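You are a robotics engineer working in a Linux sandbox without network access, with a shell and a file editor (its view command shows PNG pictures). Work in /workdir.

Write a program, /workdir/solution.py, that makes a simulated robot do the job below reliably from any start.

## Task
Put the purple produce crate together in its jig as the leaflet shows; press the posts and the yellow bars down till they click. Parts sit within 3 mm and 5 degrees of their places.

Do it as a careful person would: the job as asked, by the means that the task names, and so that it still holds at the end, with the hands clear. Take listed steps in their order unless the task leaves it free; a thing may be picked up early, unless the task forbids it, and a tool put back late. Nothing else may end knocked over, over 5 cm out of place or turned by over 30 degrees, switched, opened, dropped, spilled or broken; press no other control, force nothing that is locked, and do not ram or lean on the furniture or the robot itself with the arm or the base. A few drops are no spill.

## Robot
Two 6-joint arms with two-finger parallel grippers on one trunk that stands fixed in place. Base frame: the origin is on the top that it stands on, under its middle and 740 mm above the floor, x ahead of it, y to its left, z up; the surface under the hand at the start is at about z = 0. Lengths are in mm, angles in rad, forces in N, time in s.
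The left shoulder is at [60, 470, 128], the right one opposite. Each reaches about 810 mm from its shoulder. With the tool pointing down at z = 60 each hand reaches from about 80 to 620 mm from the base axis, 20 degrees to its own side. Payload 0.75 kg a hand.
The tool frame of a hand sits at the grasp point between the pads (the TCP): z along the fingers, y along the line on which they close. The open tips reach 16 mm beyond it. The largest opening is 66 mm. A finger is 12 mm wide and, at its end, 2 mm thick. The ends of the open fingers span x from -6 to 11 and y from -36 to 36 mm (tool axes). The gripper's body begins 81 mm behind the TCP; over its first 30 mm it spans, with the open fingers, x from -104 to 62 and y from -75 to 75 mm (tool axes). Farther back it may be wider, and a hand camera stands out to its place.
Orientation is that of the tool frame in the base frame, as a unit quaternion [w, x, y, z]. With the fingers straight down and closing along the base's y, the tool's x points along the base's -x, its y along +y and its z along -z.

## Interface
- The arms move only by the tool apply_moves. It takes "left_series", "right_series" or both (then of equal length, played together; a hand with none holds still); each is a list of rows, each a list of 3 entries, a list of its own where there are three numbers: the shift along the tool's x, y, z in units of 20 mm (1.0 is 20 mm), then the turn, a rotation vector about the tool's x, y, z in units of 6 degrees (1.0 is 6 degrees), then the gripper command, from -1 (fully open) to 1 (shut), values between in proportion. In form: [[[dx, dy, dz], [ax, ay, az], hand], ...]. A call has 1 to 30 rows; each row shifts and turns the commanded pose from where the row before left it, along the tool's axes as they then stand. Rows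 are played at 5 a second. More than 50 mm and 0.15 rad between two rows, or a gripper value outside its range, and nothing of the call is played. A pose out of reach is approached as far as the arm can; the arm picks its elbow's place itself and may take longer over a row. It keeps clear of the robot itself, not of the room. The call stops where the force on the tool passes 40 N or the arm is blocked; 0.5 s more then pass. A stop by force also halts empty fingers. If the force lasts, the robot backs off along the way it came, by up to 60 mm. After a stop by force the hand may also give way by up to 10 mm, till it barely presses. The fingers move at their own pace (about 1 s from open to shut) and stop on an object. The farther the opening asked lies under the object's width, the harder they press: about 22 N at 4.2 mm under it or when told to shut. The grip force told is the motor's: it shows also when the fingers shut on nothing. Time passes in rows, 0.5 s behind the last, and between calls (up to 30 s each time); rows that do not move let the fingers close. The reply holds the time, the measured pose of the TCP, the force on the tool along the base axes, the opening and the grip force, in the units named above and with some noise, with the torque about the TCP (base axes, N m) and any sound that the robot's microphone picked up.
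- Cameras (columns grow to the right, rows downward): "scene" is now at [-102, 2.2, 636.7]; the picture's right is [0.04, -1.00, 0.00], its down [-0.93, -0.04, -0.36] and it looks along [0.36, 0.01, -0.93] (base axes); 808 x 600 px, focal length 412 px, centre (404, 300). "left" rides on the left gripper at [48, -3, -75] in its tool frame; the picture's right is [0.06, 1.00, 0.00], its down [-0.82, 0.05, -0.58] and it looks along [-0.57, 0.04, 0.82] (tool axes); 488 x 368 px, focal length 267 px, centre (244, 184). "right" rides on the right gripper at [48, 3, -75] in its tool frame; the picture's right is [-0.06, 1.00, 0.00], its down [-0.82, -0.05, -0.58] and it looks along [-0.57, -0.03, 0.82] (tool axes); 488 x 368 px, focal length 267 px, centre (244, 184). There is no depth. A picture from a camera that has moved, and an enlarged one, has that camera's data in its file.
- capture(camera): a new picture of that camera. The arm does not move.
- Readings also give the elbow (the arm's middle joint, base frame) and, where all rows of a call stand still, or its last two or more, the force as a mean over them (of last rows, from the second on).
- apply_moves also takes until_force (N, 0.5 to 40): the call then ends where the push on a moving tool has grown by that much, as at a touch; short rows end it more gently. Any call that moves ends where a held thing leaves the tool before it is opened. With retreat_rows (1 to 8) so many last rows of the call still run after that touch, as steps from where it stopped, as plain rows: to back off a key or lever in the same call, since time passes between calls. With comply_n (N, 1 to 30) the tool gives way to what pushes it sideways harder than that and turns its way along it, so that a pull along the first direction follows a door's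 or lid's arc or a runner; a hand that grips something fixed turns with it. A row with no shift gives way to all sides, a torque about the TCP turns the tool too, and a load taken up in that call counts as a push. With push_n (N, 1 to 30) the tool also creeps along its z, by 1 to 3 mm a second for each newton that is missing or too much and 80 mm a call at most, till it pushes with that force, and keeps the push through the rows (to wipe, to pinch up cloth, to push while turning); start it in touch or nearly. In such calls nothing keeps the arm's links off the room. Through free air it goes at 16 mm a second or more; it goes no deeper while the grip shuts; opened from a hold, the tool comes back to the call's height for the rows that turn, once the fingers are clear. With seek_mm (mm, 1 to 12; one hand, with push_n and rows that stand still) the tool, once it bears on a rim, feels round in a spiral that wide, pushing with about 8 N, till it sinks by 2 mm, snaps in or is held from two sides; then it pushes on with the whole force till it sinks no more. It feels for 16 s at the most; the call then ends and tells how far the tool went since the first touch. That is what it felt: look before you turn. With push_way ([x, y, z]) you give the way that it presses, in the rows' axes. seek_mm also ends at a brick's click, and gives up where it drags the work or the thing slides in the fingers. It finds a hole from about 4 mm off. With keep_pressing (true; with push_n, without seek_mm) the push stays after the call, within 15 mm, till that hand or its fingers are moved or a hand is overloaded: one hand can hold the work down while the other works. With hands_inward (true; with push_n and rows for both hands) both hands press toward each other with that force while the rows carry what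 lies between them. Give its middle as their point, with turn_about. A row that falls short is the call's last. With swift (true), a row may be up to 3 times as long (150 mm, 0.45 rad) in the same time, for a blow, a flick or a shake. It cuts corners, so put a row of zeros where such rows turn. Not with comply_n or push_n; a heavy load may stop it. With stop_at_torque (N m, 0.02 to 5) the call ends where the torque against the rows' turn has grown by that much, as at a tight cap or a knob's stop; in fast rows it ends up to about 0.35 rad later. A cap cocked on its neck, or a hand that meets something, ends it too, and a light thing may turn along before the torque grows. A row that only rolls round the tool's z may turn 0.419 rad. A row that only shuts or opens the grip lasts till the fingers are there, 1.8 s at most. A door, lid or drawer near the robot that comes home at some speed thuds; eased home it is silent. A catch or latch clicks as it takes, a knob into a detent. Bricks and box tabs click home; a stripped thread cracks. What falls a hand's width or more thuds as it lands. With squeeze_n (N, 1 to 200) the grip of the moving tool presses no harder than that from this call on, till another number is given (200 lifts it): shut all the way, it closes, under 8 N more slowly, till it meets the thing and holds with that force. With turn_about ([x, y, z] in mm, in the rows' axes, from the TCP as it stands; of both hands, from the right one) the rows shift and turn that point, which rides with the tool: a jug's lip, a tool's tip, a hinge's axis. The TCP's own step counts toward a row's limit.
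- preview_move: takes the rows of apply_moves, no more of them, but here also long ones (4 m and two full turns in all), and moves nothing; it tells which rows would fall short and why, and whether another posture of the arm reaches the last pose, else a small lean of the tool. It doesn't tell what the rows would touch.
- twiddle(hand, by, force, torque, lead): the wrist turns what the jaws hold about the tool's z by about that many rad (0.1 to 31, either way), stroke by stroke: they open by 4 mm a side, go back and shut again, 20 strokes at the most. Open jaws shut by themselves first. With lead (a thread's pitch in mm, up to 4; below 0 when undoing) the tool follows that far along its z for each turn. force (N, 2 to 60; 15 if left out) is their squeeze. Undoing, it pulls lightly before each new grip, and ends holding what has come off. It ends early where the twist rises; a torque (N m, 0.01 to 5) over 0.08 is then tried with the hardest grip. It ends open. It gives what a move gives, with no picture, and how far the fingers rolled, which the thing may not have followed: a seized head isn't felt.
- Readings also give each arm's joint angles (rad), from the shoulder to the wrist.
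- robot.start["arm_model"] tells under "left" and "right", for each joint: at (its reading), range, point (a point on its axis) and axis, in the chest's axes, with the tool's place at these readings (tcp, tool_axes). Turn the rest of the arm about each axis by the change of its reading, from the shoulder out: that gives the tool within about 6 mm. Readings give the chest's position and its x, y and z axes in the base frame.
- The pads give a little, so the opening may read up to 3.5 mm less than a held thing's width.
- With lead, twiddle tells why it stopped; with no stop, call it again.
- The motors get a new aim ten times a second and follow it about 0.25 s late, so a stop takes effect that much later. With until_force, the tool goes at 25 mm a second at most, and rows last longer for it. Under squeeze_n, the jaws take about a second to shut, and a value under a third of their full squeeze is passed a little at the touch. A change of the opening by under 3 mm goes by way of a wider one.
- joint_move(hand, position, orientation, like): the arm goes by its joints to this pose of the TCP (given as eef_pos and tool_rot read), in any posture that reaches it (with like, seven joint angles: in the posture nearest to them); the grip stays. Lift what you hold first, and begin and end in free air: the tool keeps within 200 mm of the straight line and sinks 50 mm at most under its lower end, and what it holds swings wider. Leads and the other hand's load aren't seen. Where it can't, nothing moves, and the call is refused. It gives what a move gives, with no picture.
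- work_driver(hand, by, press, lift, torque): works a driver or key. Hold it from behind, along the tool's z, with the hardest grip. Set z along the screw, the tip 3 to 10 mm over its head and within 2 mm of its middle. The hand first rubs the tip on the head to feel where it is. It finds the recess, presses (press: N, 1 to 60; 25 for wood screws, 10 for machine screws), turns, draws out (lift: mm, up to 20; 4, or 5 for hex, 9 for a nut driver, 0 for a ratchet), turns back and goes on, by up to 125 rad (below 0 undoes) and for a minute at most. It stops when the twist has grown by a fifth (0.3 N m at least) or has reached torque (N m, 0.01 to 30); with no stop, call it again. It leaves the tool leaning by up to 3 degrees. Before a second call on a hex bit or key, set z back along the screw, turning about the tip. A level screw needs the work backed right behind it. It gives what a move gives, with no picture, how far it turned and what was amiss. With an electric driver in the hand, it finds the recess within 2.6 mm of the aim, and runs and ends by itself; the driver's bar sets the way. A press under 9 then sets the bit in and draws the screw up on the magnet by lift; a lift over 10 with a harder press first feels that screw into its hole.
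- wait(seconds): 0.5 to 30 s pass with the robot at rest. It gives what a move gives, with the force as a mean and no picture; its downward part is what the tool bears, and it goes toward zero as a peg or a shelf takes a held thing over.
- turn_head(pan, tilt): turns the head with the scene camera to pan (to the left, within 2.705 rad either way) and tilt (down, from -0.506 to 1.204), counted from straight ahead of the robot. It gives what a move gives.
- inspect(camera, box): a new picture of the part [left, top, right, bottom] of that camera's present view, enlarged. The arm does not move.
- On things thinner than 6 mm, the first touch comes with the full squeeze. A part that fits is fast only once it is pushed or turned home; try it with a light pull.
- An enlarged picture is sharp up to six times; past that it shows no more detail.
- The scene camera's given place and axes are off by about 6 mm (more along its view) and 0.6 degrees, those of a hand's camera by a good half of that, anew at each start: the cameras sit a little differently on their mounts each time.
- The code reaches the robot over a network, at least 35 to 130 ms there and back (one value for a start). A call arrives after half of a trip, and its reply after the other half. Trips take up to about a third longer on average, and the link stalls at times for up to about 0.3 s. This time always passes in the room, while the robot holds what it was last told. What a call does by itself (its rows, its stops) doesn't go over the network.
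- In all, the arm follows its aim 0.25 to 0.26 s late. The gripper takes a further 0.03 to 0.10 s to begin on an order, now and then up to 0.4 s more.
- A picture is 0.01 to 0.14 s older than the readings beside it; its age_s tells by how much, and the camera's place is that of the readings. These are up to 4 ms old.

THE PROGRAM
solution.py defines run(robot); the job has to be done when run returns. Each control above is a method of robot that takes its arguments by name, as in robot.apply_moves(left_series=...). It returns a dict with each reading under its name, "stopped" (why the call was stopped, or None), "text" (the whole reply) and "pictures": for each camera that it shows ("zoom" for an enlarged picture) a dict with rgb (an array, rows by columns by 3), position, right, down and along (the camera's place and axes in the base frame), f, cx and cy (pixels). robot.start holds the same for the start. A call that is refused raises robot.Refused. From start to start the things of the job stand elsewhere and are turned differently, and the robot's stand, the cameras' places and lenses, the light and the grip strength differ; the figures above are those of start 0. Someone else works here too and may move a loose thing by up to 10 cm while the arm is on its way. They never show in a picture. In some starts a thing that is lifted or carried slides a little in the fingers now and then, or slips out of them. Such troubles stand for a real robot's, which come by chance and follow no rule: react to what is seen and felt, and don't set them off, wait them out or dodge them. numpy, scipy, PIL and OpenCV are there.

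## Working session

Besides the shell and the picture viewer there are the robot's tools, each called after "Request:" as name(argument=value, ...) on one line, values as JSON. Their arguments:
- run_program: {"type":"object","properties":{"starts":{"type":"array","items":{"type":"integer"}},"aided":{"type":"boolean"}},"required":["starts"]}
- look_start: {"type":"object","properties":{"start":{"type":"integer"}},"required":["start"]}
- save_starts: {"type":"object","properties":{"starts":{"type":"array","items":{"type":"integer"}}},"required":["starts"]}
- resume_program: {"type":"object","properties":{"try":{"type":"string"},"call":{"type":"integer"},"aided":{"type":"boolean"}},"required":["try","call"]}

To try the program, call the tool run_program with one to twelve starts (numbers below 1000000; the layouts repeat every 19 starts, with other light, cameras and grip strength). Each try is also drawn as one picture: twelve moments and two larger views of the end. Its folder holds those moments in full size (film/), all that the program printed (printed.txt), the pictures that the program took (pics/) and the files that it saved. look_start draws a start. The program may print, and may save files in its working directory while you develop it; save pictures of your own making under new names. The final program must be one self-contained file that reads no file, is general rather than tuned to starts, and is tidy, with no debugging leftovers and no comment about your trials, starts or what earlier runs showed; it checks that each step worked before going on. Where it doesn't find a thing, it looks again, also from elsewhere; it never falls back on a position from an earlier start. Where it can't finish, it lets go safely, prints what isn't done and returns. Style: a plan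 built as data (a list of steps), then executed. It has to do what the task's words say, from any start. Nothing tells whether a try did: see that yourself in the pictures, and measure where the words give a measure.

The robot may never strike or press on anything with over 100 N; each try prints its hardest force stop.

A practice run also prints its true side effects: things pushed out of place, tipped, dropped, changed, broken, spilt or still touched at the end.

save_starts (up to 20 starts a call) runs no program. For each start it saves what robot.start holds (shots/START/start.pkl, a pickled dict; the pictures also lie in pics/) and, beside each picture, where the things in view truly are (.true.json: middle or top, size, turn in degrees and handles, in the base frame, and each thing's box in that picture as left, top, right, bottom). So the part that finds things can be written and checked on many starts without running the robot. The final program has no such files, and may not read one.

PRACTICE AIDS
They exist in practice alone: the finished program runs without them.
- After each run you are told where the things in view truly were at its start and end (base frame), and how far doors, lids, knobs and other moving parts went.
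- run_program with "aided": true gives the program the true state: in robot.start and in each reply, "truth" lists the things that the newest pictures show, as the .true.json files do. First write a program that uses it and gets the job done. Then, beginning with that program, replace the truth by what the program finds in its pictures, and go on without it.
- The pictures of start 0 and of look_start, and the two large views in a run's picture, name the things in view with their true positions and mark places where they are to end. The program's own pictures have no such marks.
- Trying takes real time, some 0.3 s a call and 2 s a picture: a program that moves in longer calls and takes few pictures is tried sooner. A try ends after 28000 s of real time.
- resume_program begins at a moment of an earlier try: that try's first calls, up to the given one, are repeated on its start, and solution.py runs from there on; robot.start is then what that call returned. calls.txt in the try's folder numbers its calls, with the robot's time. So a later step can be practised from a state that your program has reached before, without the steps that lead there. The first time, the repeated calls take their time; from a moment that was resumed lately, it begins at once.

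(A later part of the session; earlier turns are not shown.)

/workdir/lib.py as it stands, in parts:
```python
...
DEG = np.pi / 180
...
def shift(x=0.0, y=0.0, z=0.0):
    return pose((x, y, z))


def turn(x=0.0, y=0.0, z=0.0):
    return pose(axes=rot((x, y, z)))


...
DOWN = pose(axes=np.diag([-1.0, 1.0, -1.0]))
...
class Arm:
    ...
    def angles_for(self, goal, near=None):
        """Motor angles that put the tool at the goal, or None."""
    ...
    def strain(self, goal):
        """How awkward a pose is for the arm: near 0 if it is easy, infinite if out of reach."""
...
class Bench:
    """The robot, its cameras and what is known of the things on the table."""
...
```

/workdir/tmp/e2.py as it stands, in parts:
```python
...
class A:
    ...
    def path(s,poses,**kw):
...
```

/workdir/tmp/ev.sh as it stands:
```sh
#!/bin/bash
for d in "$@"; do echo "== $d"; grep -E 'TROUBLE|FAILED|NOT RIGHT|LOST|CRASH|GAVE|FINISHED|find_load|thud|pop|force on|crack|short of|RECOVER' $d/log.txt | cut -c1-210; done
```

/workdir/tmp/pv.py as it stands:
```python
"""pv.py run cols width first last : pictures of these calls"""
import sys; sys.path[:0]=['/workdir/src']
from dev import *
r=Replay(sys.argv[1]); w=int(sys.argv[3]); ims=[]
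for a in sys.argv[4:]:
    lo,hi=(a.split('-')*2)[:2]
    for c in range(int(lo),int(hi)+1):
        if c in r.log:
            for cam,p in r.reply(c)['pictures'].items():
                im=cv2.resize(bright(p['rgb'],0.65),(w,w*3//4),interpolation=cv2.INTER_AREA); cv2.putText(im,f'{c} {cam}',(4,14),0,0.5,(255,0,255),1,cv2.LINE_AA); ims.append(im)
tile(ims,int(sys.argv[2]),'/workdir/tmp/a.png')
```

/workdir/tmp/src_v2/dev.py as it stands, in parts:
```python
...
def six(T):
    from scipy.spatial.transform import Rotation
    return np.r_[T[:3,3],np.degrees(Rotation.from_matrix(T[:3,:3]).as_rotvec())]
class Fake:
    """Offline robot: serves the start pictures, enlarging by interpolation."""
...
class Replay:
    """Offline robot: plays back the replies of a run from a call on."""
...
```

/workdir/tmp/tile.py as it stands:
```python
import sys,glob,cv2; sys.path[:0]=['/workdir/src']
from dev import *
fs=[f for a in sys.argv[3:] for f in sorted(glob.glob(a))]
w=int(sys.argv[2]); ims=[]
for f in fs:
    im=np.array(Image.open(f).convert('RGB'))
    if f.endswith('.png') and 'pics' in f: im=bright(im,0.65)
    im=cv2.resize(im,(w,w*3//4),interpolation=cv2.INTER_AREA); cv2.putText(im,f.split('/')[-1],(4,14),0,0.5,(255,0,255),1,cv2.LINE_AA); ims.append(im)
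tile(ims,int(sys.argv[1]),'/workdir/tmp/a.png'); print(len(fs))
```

```bash
cd /workdir; sed -i 's/find_load/SLID/' tmp/ev.sh; for s in 47 45 48 41 43 46 51 52; do echo "== $s"; grep -E -B3 -m1 'TROUBLE|CRASH' runs/016_start$s/log.txt | cut -c1-200; done; tail -5 runs/016_start52/log.txt | cut -c1-200; grep -h find_fingers runs/016*/log.txt | cut -c1-100
```

```text
== 47
[303 530s]    go [ 0.26 -4.08  6.42]
[304 531s]    go [ 1.23 -2.64 -1.68]
[305 531s] hand_over {'floor': 0.61, 'short wall 2': 0.4} [ 0.1  -0.55 -0.32 -0.07  0.15 -0.03]
[305 531s] TROUBLE the right short wall the right hand does not see short wall 2
== 45
[301 521s]    go [ 3.47 -2.02  8.75]
[303 521s] measure short wall 1 [0.18, 0.11, 0.24] 0.78 at [-1.74 -2.73  9.55 -0.41  0.44 -0.49] 
      hold [ 1.51 -0.01 -0.01 -0.11 -0.63  0.1 ] tool [-0.1   0.54  0.27 -0.39  0.21  0.07] floor [ 0.14 -0.49  0.09]
[303 521s] TROUBLE the right short wall short wall 1 is not seen in the hand
== 48
[308 523s]    go [-2.74 -0.97 -0.6 ]
[310 523s] measure short wall 1 [0.24, 0.21, 0.26] 0.76 at [-2.68 -1.4  27.89 -0.66  1.14 -0.07] 
      hold [ 0.18  0.02 -0.12 -0.58  0.83 -0.25] tool [ 0.   -0.3  -0.52 -0.18  0.1  -0.1 ] floor [-0.1  -0.01 -0.01]
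[310 523s] TROUBLE the right short wall short wall 1 is not seen in the hand
== 41
[209 377s]    go [-0.32  0.31 -0.01]
[211 377s] measure long wall 1 [0.14, 0.3, 0.15] 0.83 at [ 33.33  -2.46  39.57  -0.48 -20.13  -3.44] 
      hold [ 33.31  -2.21   9.95  -0.42 -19.88  -3.33] tool [-0.68  0.31 -1.17  0.3  -0.16  0.24] floor [ 0.06 -0.05  0.04]
[211 377s] TROUBLE the far long wall long wall 1 is not seen in the hand
== 43
[320 569s]    go [ 0.65  0.23 -0.67]
[322 569s] measure short wall 2 [0.24, 0.44, 0.35] 0.77 at [ 24.09   0.96  24.19   0.7  -11.06  -0.61] 
      hold [ 23.99  -0.04  -2.33   0.41 -10.79   0.02] tool [-0.98  0.6   0.13 -0.39 -0.12 -0.01] floor [-0.14  0.02 -0.09]
[322 569s] TROUBLE the right short wall short wall 2 is not seen in the hand
== 46
[197 330s]    go [-2.9   0.2  -4.08]
[199 330s] measure long wall 1 [0.14, 0.22, 0.15] 0.89 at [ 0.24 -4.05 24.46 -0.53 -0.39 -0.34] 
      hold [ 0.57  0.02  0.31 -0.02 -0.94 -0.09] tool [-0.83 -0.25 -0.13  0.09 -0.26  0.03] floor [ 0.05 -0.03 -0.  ]
[199 330s] TROUBLE the far long wall long wall 1 is not seen in the hand
== 51
[198 352s]    go [ 1.64  1.19 -0.91]
[200 352s] measure long wall 1 [0.9, 0.39] 0.38 at [-0.83  2.58 26.63 -0.59  0.49  0.29] 
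      hold [ 0.06 -0.14 -0.1  -0.18  0.35  0.2 ] tool [-0.27  1.32  0.36  0.48  0.11  0.03] floor [-0.34  0.13  0.05]
[200 352s] TROUBLE the far long wall long wall 1 is not seen in the hand
== 52
[30 49s]    go [-0.66  3.2   5.05]
[31 49s] find_hand right 0.0 [ 0.  0.  0. -0.  0.  0.]
[32 53s]    go [0.2  2.41 2.37]
[32 53s] CRASH Traceback (most recent call last):
    ~~~~~~~~~~~~~~^^^^^
  File "solution.py", line 1376, in calibrate
    raise Trouble(f"the {arm.side} camera's pictures make no sense")
<run_path>.Trouble: the right camera's pictures make no sense

[16 19s] find_fingers left 0.98 [ 3.82 -1.04 -2.01  0.04  0.11  0.01]
[25 36s] find_fingers right 0.99 [ 0.17  0.9  -5.03  0.04 -0.01  0.16]
[16 20s] find_fingers left 0.99 [-3.88 -2.27  0.79  0.03 -0.05 -0.07]
[25 36s] find_fingers right 0.74 [-0.14 -0.28 -8.32  0.01  0.01 -0.02]
[16 20s] find_fingers left 0.94 [1.66 1.99 4.09 0.06 0.07 0.13]
[25 38s] find_fingers right 0.94 [ 0.9  -0.61 -3.39  0.01 -0.09  0.24]
[16 20s] find_fingers left 0.97 [ 1.74 -0.8   1.83  0.    0.03  0.23]
[25 37s] find_fingers right 0.94 [ 1.61 -0.19 -3.24 -0.02 -0.11 -0.15]
[16 19s] find_fingers left 0.98 [ 4.14 -0.25 -1.01 -0.01  0.05 -0.08]
[25 36s] find_fingers right 0.9 [ 1.6   2.92 -1.45 -0.03 -0.1   0.22]
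[16 20s] find_fingers left 0.92 [-2.91  3.42 -5.98 -0.04  0.16  0.05]
[25 37s] find_fingers right 0.98 [-3.25  0.72  0.2  -0.03 -0.08 -0.05]
[16 19s] find_fingers left 0.96 [ 3.39 -0.83 -6.58  0.03  0.13  0.13]
[26 36s] find_fingers right 0.9 [-1.21  5.82  1.69 -0.04 -0.15 -0.22]
[16 19s] find_fingers left 0.97 [-3.15 -3.88  0.4   0.07  0.03 -0.01]
[26 36s] find_fingers right 0.98 [ 4.34 -0.51  0.39  0.01 -0.    0.04]
[16 21s] find_fingers left 0.94 [ 0.62 -2.45 -1.52  0.02  0.11  0.19]
[25 38s] find_fingers right 0.99 [-3.92 -0.99 -1.65  0.03 -0.07  0.16]
[16 20s] find_fingers left 0.95 [ 0.22 -0.12  3.13  0.02  0.05  0.24]
[25 37s] find_fingers right 0.92 [-1.45  1.   -0.77  0.01 -0.13  0.18]
[16 20s] find_fingers left 0.93 [-3.27  1.51  1.23  0.01  0.02 -0.12]
[25 37s] find_fingers right 0.81 [-2.33 -3.71 -4.8   0.1  -0.06  0.11]
[16 18s] find_fingers left 0.94 [ 3.43 -0.52 -3.35 -0.02  0.17  0.05]
[26 36s] find_fingers right 0.97 [-0.93 -2.57  7.52  0.03 -0.06  0.14]
```

```bash
cd /workdir; python3 tmp/tile.py 4 440 runs/016_start45/show/0303_measure* runs/016_start48/show/0310_measure* runs/016_start41/show/0211_measure* runs/016_start43/show/0322_measure* runs/016_start46/show/0199_measure* runs/016_start51/show/0200_measure* runs/016_start47/show/0305*; head -20 runs/016_start52/log.txt | cut -c1-150; grep -E 'hold |SLID' runs/016_start{41,46}/log.txt | grep wall | cut -c1-150
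```

```text
13
[0 0s]    anchor left True [0. 0. 0. 0. 0. 0.]
[2 5s]    go [ 2.8  -1.4   4.25]
[2 5s]    anchor right True [0. 0. 0. 0. 0. 0.]
[4 8s]    go [ 3.5  -1.31  4.55]
[9 8s] find_holder stand [0.8, 0.5, 0.8, 0.5, 0.8, 0.5, 0.8, 0.5] [234.91 313.39  -0.08   0.     0.01 -19.3 ]
[11 8s] find_holder block [0.9, 0.9, 0.9, 0.9] [ 300.88 -294.95    0.     -0.     -0.     15.96]
[13 8s] find_bar 0.71 [  16.49 -269.91   -0.      0.     -0.01   85.77]
[14 8s] find_bar 0.73 [ 177.3  -271.22   -0.      0.01   -0.01  106.38]
[16 20s] find_fingers left 0.93 [-3.27  1.51  1.23  0.01  0.02 -0.12]
[17 24s]    go [ 2.52  4.28 10.04]
[18 24s] find_hand left 0.81 [  3.29 -14.72  -6.56   5.14  -3.52  -3.74]
[19 29s]    go [2.68 2.51 9.02]
[20 29s] find_hand left 0.75 [-1.24  1.18  0.7   0.18  0.82  0.02]
[21 33s]    go [-0.72 -2.62  4.84]
[22 33s] find_hand left 0.84 [ 0.78  0.51 -0.32 -0.02 -0.13  0.08]
[23 36s]    go [-0.19 -1.27  2.46]
[25 37s] find_fingers right 0.81 [-2.33 -3.71 -4.8   0.1  -0.06  0.11]
[26 41s]    go [-0.42 -2.81  7.84]
[27 41s] find_hand right 0.0 [ 0.  0.  0.  0. -0.  0.]
[28 46s]    go [ 2.64 -1.94  8.48]
runs/016_start41/log.txt:[207 370s] SLID long wall 1 [0.52, 0.52, 0.55, 0.72, 0.58, 0.26] [-21.     0.1    0.66   0.05  21.55   4.21]
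runs/016_start46/log.txt:[195 323s] SLID long wall 1 [0.34, 0.53, 0.59, 0.39, 0.43, 0.49] [-17.4    0.16   1.46  -0.04  19.4    3.87]
```

View /workdir/tmp/a.png

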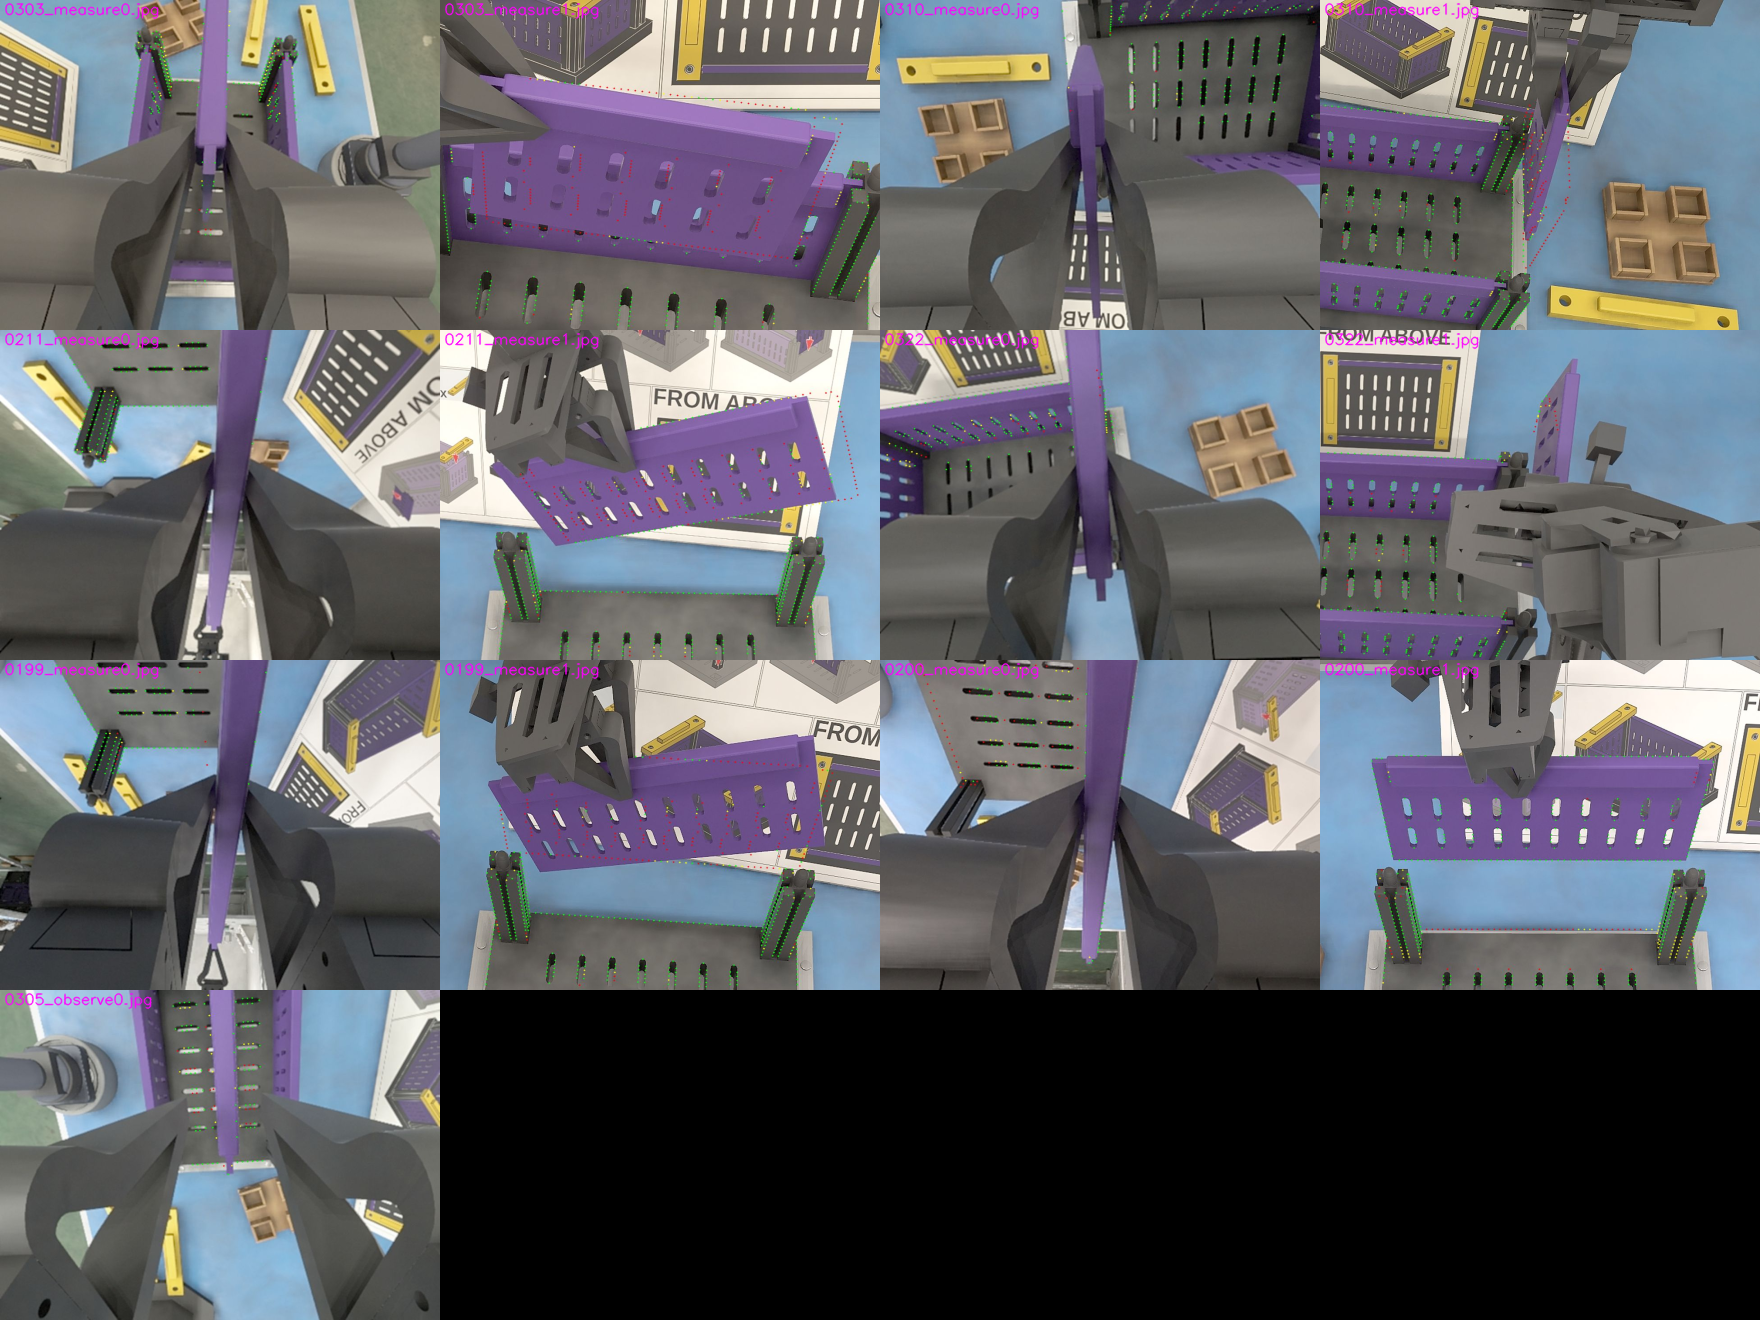

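```bash
cd /workdir; f(){ grep -vE '  glide|  go |  settle|best_grasp|way_out|anchor' runs/016_start$1/log.txt | awk -v a=$2 -v b=$3 '{ if (substr($1,1,1)=="[") c=substr($1,2)+0; if (c>=a && c<=b) print }' | cut -c1-170; }; echo 45; f 45 294 303; echo 48; f 48 286 310; echo 43; f 43 298 322; echo 41; f 41 203 211; echo 51; grep -E 'said|inspect|FAIL|NOT|seated' runs/016_start51/log.txt | cut -c1-170; echo 44; grep -E -B4 -A8 'TROUBLE' runs/016_start44/log.txt | cut -c1-170 | grep -v '  go '; echo 50;  grep -E -m1 -B6 -A1 'TROUBLE' runs/016_start50/log.txt | cut -c1-170
```

```text
45
[296 508s] gripped short wall 1 8.7 miss [-0.37  0.5  -0.24 -0.11  0.03  0.14]
[299 512s] SLID short wall 1 [0.67, 0.96, 0.91, 0.68, 0.82, 0.89] [ 6.03 -0.05 -8.48 -0.03 -6.14 -0.23]
[303 521s] measure short wall 1 [0.18, 0.11, 0.24] 0.78 at [-1.74 -2.73  9.55 -0.41  0.44 -0.49] 
      hold [ 1.51 -0.01 -0.01 -0.11 -0.63  0.1 ] tool [-0.1   0.54  0.27 -0.39  0.21  0.07] floor [ 0.14 -0.49  0.09]
[303 521s] TROUBLE the right short wall short wall 1 is not seen in the hand
48
[286 481s] aim_at short wall 1 {'short wall 1': 0.89} tool [-0.    0.04  0.03  0.01  0.   -0.01] part [ 0.   -0.01  0.    0.01 -0.   -0.04]
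[289 486s] gripped short wall 1 8.7 miss [ 0.2   0.34  0.78  0.03  0.02 -0.02]
[292 491s] hold short wall 1 [0.78, 0.89, 0.89, 0.87, 0.78, 0.69] [-0.    0.    0.08 -0.   -0.07 -0.06]
[295 495s] measure short wall 1 [0.83, 0.11, 0.41] 0.83 at [ 0.76 -2.33  5.21 -0.79  0.86  0.12] 
      hold [ 0.08 -0.48 -0.94 -0.42  0.15  0.41] tool [-0.56 -0.61  0.03 -0.2   0.04  0.09] floor [-0.02 -0.02  0.03]
[298 504s] hand_over {'floor': 0.68, 'short wall 1': 0.82} [ 0.04  0.98 -0.55  0.18 -0.04 -0.04]
[300 505s] hand_over {'floor': 0.72, 'short wall 1': 0.76} [ 0.01  0.2  -0.29 -0.   -0.05 -0.03]
[302 509s] taken 7.2 [-2.11 -0.45  2.15 -0.02 -0.64 -0.17]
[306 518s] hold short wall 1 [0.5, 0.57, 0.59, 0.5, 0.5, 0.6] [-0.   -0.    0.    0.02 -0.01 -0.04]
[306 518s] == checkpoint in hand
[310 523s] measure short wall 1 [0.24, 0.21, 0.26] 0.76 at [-2.68 -1.4  27.89 -0.66  1.14 -0.07] 
      hold [ 0.18  0.02 -0.12 -0.58  0.83 -0.25] tool [ 0.   -0.3  -0.52 -0.18  0.1  -0.1 ] floor [-0.1  -0.01 -0.01]
[310 523s] TROUBLE the right short wall short wall 1 is not seen in the hand
43
[299 520s] gripped short wall 2 8.6 miss [-0.5  -1.25  1.91  0.24  0.16  0.37]
[302 524s] hold short wall 2 [0.92, 0.9, 0.83, 0.86, 0.89, 0.82] [-0.17 -0.01 -0.63  0.12  0.3   0.11]
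[306 535s] measure short wall 2 [0.76, 0.74, 0.32] 0.77 at [-2.78 -5.91  7.26 -0.24  0.08  0.12] 
      hold [ 0.41  0.16 -0.63  0.17 -0.71  0.13] tool [-0.82 -0.03  0.48 -0.2   0.13 -0.1 ] floor [ 0.03 -0.01  0.06]
[309 544s] hand_over {'floor': 0.54, 'short wall 2': 0.82} [-0.12  1.04 -0.74  0.13 -0.06  0.1 ]
[311 545s] hand_over {'floor': 0.62, 'short wall 2': 0.8} [ 0.21  0.33 -0.23  0.12 -0.03 -0.07]
[313 549s] taken 8.7 [-1.02 -1.27  2.21  0.04 -0.18  0.23]
[317 558s] SLID short wall 2 [0.5, 0.65, 0.5, 0.5, 0.5, 0.48] [ 25.26  -0.45  -5.95   0.16 -22.68   3.37]
[317 558s] == checkpoint in hand
[322 569s] measure short wall 2 [0.24, 0.44, 0.35] 0.77 at [ 24.09   0.96  24.19   0.7  -11.06  -0.61] 
      hold [ 23.99  -0.04  -2.33   0.41 -10.79   0.02] tool [-0.98  0.6   0.13 -0.39 -0.12 -0.01] floor [-0.14  0.02 -0.09]
[322 569s] TROUBLE the right short wall short wall 2 is not seen in the hand
41
[204 365s] gripped long wall 1 9.1 miss [ 0.23  0.28  1.05 -0.11 -0.33  0.13]
[207 370s] SLID long wall 1 [0.52, 0.52, 0.55, 0.72, 0.58, 0.26] [-21.     0.1    0.66   0.05  21.55   4.21]
[207 370s] == checkpoint in hand
[211 377s] measure long wall 1 [0.14, 0.3, 0.15] 0.83 at [ 33.33  -2.46  39.57  -0.48 -20.13  -3.44] 
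      hold [ 33.31  -2.21   9.95  -0.42 -19.88  -3.33] tool [-0.68  0.31 -1.17  0.3  -0.16  0.24] floor [ 0.06 -0.05  0.04]
[211 377s] TROUBLE the far long wall long wall 1 is not seen in the hand
51
[75 128s]    said the left tool went since the first touch: [0.5, 0.0, -0.8] | heard: snap | stopped in row 3 (left hand): it sank and bears again, or is held from two si
[75 128s] seated [ 0.94 -0.56 -0.17 -0.34 -0.26  0.19]     snap 
[81 137s] inspect post 2 {'post 2': 0.88, 'floor': 0.94} [-0.15 -0.05  0.82 -0.03  0.16  0.22]
[123 208s]    said the left tool went since the first touch: [0.1, -0.3, -0.8] | heard: snap | stopped in row 3 (left hand): it sank and bears again, or is held from two 
[123 208s] seated [-0.38 -0.18  0.51 -0.19  0.09  0.25]   snap 
[129 217s] inspect post 3 {'post 3': 0.79, 'floor': 0.91} [-0.47 -0.12  0.58 -0.13  0.39  0.69]
[149 249s]    said the right tool went since the first touch: [-0.2, -0.1, -0.8] | heard: snap | stopped in row 3 (right hand): it sank and bears again, or is held from t
[149 249s] seated [ 0.51  0.54  0.19  0.29 -0.15  0.09]   snap 
[155 258s] inspect post 4 {'post 4': 0.84, 'floor': 0.93} [-0.4   0.12  0.96  0.06  0.24  0.1 ]
[170 284s]    said heard: snap
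[176 310s] seated [ 2.1   1.   11.    0.89 -0.99 -4.16] snap     
[182 319s] inspect post 1 {'post 1': 0.21, 'floor': 0.35} [ 0.72  1.67 -0.04 -0.9   0.29 -1.43]
[182 319s] NOT RIGHT post 1
44
[399 692s] way_out [18.9   0.   13.92 -0.   -9.   -0.  ]
[400 693s]    glide [1.06 0.82 0.82] [-0.25 -0.03  0.23] [ 0 -1 -1  0  1  0] [  3.7  -11.36 -20.14  -1.25   7.9    1.71] [ 0.5 -0.3 -3.6]
[401 695s]    glide [1.67 0.56 0.38] [-0.05  0.46 -0.52] [ 0 -1  1  0 -1 -1] [  1.52 -12.39  -1.53  -1.69  -4.11   3.65] [-1.   4.7 -0.7]
[402 697s]    said stopped in row 9 (right hand): the held thing left the tool; the commanded pose is now the measured one
[402 697s] TROUBLE the right bar stopped in row 9 (right hand): the held thing left the tool; the commanded pose is now the measured one
[406 699s]    anchor left True [ 0.2  -0.64  0.41 -0.37 -1.74  0.13]
[408 701s] LOST bar 2 0.0
[411 705s]    anchor right True [  1.5   -3.85 -25.28   5.5    9.9   -5.23]
[413 710s] == checkpoint recovered 9
[414 710s] #### STEP 9 the right bar
[416 710s] find_bar 0.69 [  17.89 -256.56   -0.      0.     -0.01   95.51]
50
[226 394s]    settle [ 0.36 -0.58 -0.49] [ 0.13 -0.29 -0.17] [ 1  1  1 -1 -1  1] [-3.26  2.33 -1.51  1.98 -2.88 -9.45] [1.9 0.  2.6]
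[227 395s] gripped long wall 2 9.3 miss [ 0.45 -0.53  0.09  0.16 -0.18 -0.06]
[227 395s] way_out [16.  0.  0.  0.  0.  0.]
[228 398s]    glide [ 0.23  0.19 -0.29] [-0.25  0.13 -0.08] [ 0 -1 -1  1  1 -1] [ -3.29 -11.2  -18.84   1.8    0.44  -7.45] [ 0.2  0.2 -3.8]
[229 399s]    glide [ 0.61 -1.2  -0.06] [-0.06 -0.05 -0.15] [-1  1 -1  1 -1 -1] [-13.38  -1.21 -20.01   2.72  -4.11 -16.01] [-3.6  1.6 -2.9]
[230 401s]    said stopped in row 7 (left hand): the held thing left the tool; the commanded pose is now the measured one
[230 401s] TROUBLE the near long wall stopped in row 7 (left hand): the held thing left the tool; the commanded pose is now the measured one
[233 401s] LOST long wall 2 0.1
```

```bash
cd /workdir; awk '{ if (substr($1,1,1)=="[") c=substr($1,2)+0; if (c>=163 && c<=178) print }' runs/016_start51/log.txt | cut -c1-200; python3 tmp/tile.py 4 440 runs/016_start51/show/01[67]* runs/016_start51/show/0182* runs/016_start50/film/*  | tail -1; ls runs/016_start50/film; python3 tmp/pv.py 016_start52 4 440 27 29 31; cp tmp/a.png tmp/b.png;  python3 tmp/tile.py 4 440 runs/016_start51/show/01[67]* runs/016_start51/show/0182* runs/016_start50/show/022* 
```

```text
[163 269s] aim_at post 1 {'post 1': 0.84} tool [ 0.33  0.06 -0.15 -0.08 -0.02  0.02] part [ 0.05 -0.01 -0.   -0.12  0.1   0.05]
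[164 272s]    settle [0.26 1.14 0.19] [ 0.04 -0.01 -0.1 ] [ 1  1  1  1 -1  1] [ 0.52 -0.6  -1.69  2.25 -1.39 -1.03] [1.4 0.2 1.7]
[165 273s] gripped post 1 23.3 miss [ 0.71  1.35  0.69  0.04 -0.01 -0.1 ]
[165 273s] way_out [ 0.  0.  0.  0. -0. -0.]
[166 275s]    glide [0.59 0.06 0.7 ] [-0.08  0.14 -0.07] [ 0 -1 -1  0  1  0] [  0.74 -14.97 -20.24   1.17   4.46   0.78] [-0.5  0.  -3.9]
[167 278s]    go [-0.55  1.05 -1.29]
[168 278s] hold post 1 [0.75, 0.76, 0.62, 0.62, 0.55, 0.64] [-0.04 -0.71 -0.36 -0.61  0.1   0.49]
[168 278s] == checkpoint in hand
[169 282s]    go [ 3.45 -2.61  5.39]
[170 284s]    said heard: snap
[170 284s]    go [ 1.95 -0.42 17.  ]
[172 284s] measure post 1 [0.43, 0.67, 0.79] 0.88 at [-1.6   0.96 -0.81  0.08  2.17  0.99] 
      hold [ -3.28  -1.27 -47.57  -1.39   2.06   0.92] tool [-0.19  0.38 -0.73  0.1   0.44 -0.16] floor [0.13 0.95 0.03]
[173 288s]    settle [-0.04 -1.31  1.47] [ 0.22 -0.03 -0.4 ] [ 1  1  1  1 -1  1] [ 2.4  -4.59 -5.04  1.25 -0.01  6.7 ] [-0.5  0.9  1. ]
[174 290s]    settle [ 0.67 -0.51  0.56] [ 0.24 -0.03 -0.06] [ 1  1  1  1 -1  1] [-0.07 -6.85 -1.98  1.92 -3.27  2.07] [0.3 0.3 1.5]
[175 292s]    settle [-0.11 -0.9   0.69] [-0.   -0.14 -0.28] [ 1  1  1  1 -1  1] [-0.17 -2.84 -8.29  3.87  1.66  5.6 ] [0.2 0.9 2. ]
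[176 310s] seated [ 2.1   1.   11.    0.89 -0.99 -4.16] snap     
[178 313s]    glide [ 1.58 -3.17 12.7 ] [0.39 0.31 4.22] [ 0 -1 -1  0  1 -1] [-32.87 -24.68 -58.52   1.54  40.45 -79.29] [ 0.5  0.1 -3.2]
17
00_0s.png
01_25s.png
02_55s.png
03_85s.png
04_112s.png
05_156s.png
06_195s.png
07_268s.png
08_315s.png
09_401s.png
10_415s.png
11_422s.png
7
```

View /workdir/tmp/a.png

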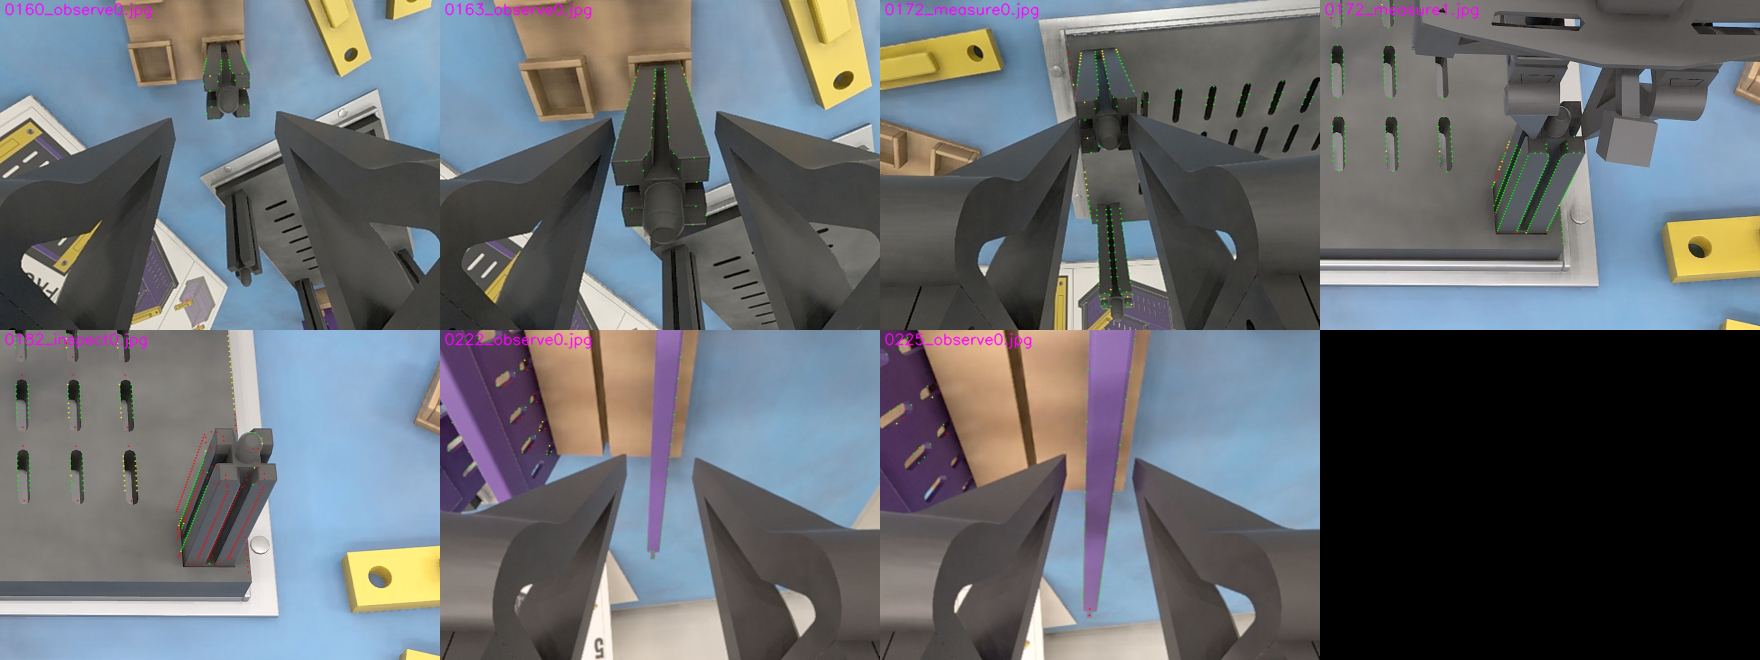

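View /workdir/tmp/b.png

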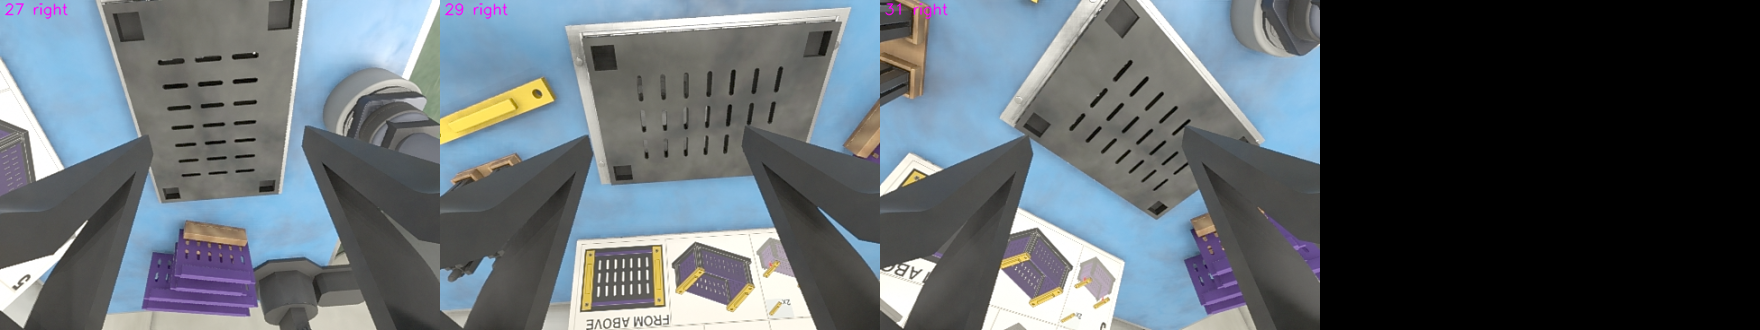

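```bash
cd /workdir; python3 - <<'EOF'
import sys; sys.path[:0]=['/workdir','/workdir/src']
import dev, lib; from lib import *
b=Bench(dev.Fake(0))
for a in b.arms.values():
    print(a.chain.limits.T, a.chain.points, a.chain.axes)
    for x,y,z,t in ((250,400,270,30),(260,420,270,32),(280,400,260,30)):
        g=shift(x,y*a.sign,z)@turn(z=-a.sign*np.pi/2)@DOWN@turn(y=-t*DEG); print(a.angles_for(g),a.strain(g),six(g@a.mount)[:3],(g@a.mount)[:3,2])
r=dev.Replay('016_start50'); 
for c in (229,230,231): print(c,r.log[c][0],r.log[c][2]['text'][:330].replace('\n',' | '))
r=dev.Replay('016_start44'); 
for c in (401,402): print(c,r.log[c][0],[ (k,v) for k,v in r.log[c][2].items() if k.startswith('right_') and 'joint' not in k or k=='time'])
EOF
python3 tmp/tile.py 2 800 runs/016_start50/film/09* runs/016_start50/film/11* 
```

```text
[[-3.05 -1.82  0.03 -3.05 -1.83 -3.05]
 [ 3.05  1.22  3.11  3.05  2.2   3.05]] [[ 60.  470.   79.9]
 [ 60.  470.  127.9]
 [151.4 413.8 414.3]
 [321.8 309.  415.2]
 [407.  256.6 415.6]
 [405.  258.  310.9]] [[ 0.    0.   -1.  ]
 [ 0.52  0.85  0.  ]
 [ 0.52  0.85  0.  ]
 [-0.85  0.52 -0.  ]
 [ 0.52  0.85  0.  ]
 [ 0.02 -0.01  1.  ]]
[-0.14 -0.55  2.02  0.52  1.73 -1.65] 0.2330835650012007 [246.5  477.22 311.19] [ 0.04 -0.91 -0.42]
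[-0.26 -0.5   2.    0.55  1.77 -1.76] 0.25725935450072784 [256.5  498.61 308.47] [ 0.04 -0.92 -0.39]
[-0.12 -0.45  1.99  0.52  1.66 -1.66] 0.23153960558508901 [276.5  477.22 301.19] [ 0.04 -0.91 -0.42]
[[-3.05 -1.82  0.03 -3.05 -1.83 -3.05]
 [ 3.05  1.22  3.11  3.05  2.2   3.05]] [[  60.  -470.    79.9]
 [  60.  -470.   127.9]
 [  99.3 -469.9  431.3]
 [ 298.7 -469.1  416.1]
 [ 398.4 -468.7  408.5]
 [ 396.4 -468.9  303.8]] [[ 0.    0.    1.  ]
 [-0.    1.    0.  ]
 [-0.    1.    0.  ]
 [ 1.    0.   -0.08]
 [-0.    1.   -0.  ]
 [-0.02 -0.   -1.  ]]
[-0.14 -0.55  2.02  0.52  1.73 -1.65] 0.23310313596131998 [ 246.24 -475.68  311.49] [ 0.03  0.91 -0.42]
[-0.26 -0.5   2.    0.55  1.77 -1.76] 0.2572565834130136 [ 256.24 -497.08  308.83] [ 0.03  0.92 -0.39]
[-0.12 -0.45  1.99  0.52  1.66 -1.66] 0.23155874770872314 [ 276.24 -475.68  301.49] [ 0.03  0.91 -0.42]
229 apply_moves time: 399.3 | left_eef_pos: [214.4, 327.9, 122.2] | left_tool_rot: [0.092, 0.075, 0.993, 0.021] | left_wrist_force: [-3.6, 1.6, -2.9] | left_torque: [0.02, 0.01, 0.07] | left_opening: 9.3 | left_finger_force: 21.3 | left_joint angles: [0.899, -0.508, 0.0, 2.421, -0.18, 1.14, 0.817] | left_elbow: [2.1, 542.0, 417.4] | right_eef_pos: [252.0, -432.4
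230 apply_moves time: 401.3 | left_eef_pos: [218.7, 329.1, 193.4] | left_tool_rot: [0.094, 0.07, 0.993, 0.01] | left_wrist_force: [1.4, 0.8, 1.4] | left_torque: [0.04, 0.06, -0.09] | left_opening: 0.1 | left_finger_force: 15.6 | left_joint angles: [0.866, -0.572, 0.0, 2.22, -0.15, 1.377, 0.744] | left_elbow: [-12.9, 557.4, 414.1] | right_eef_pos: [252.0, -432.4,
231 capture taken
401 apply_moves [('time', 695.1), ('right_eef_pos', [22.3, -245.8, 39.7]), ('right_tool_rot', [-0.071, 0.792, -0.605, -0.041]), ('right_wrist_force', [-1.0, 4.7, -0.7]), ('right_torque', [-0.1, 0.0, 0.05]), ('right_opening', 26.8), ('right_finger_force', 26.9), ('right_elbow', [68.4, -499.6, 432.6])]
402 apply_moves [('time', 697.4), ('right_eef_pos', [25.5, -240.8, 123.9]), ('right_tool_rot', [-0.066, 0.781, -0.621, -0.02]), ('right_wrist_force', [-2.2, 2.6, 1.3]), ('right_torque', [-0.02, -0.04, -0.04]), ('right_opening', 0.0), ('right_finger_force', 21.3), ('right_elbow', [76.2, -542.0, 425.0])]
2
```

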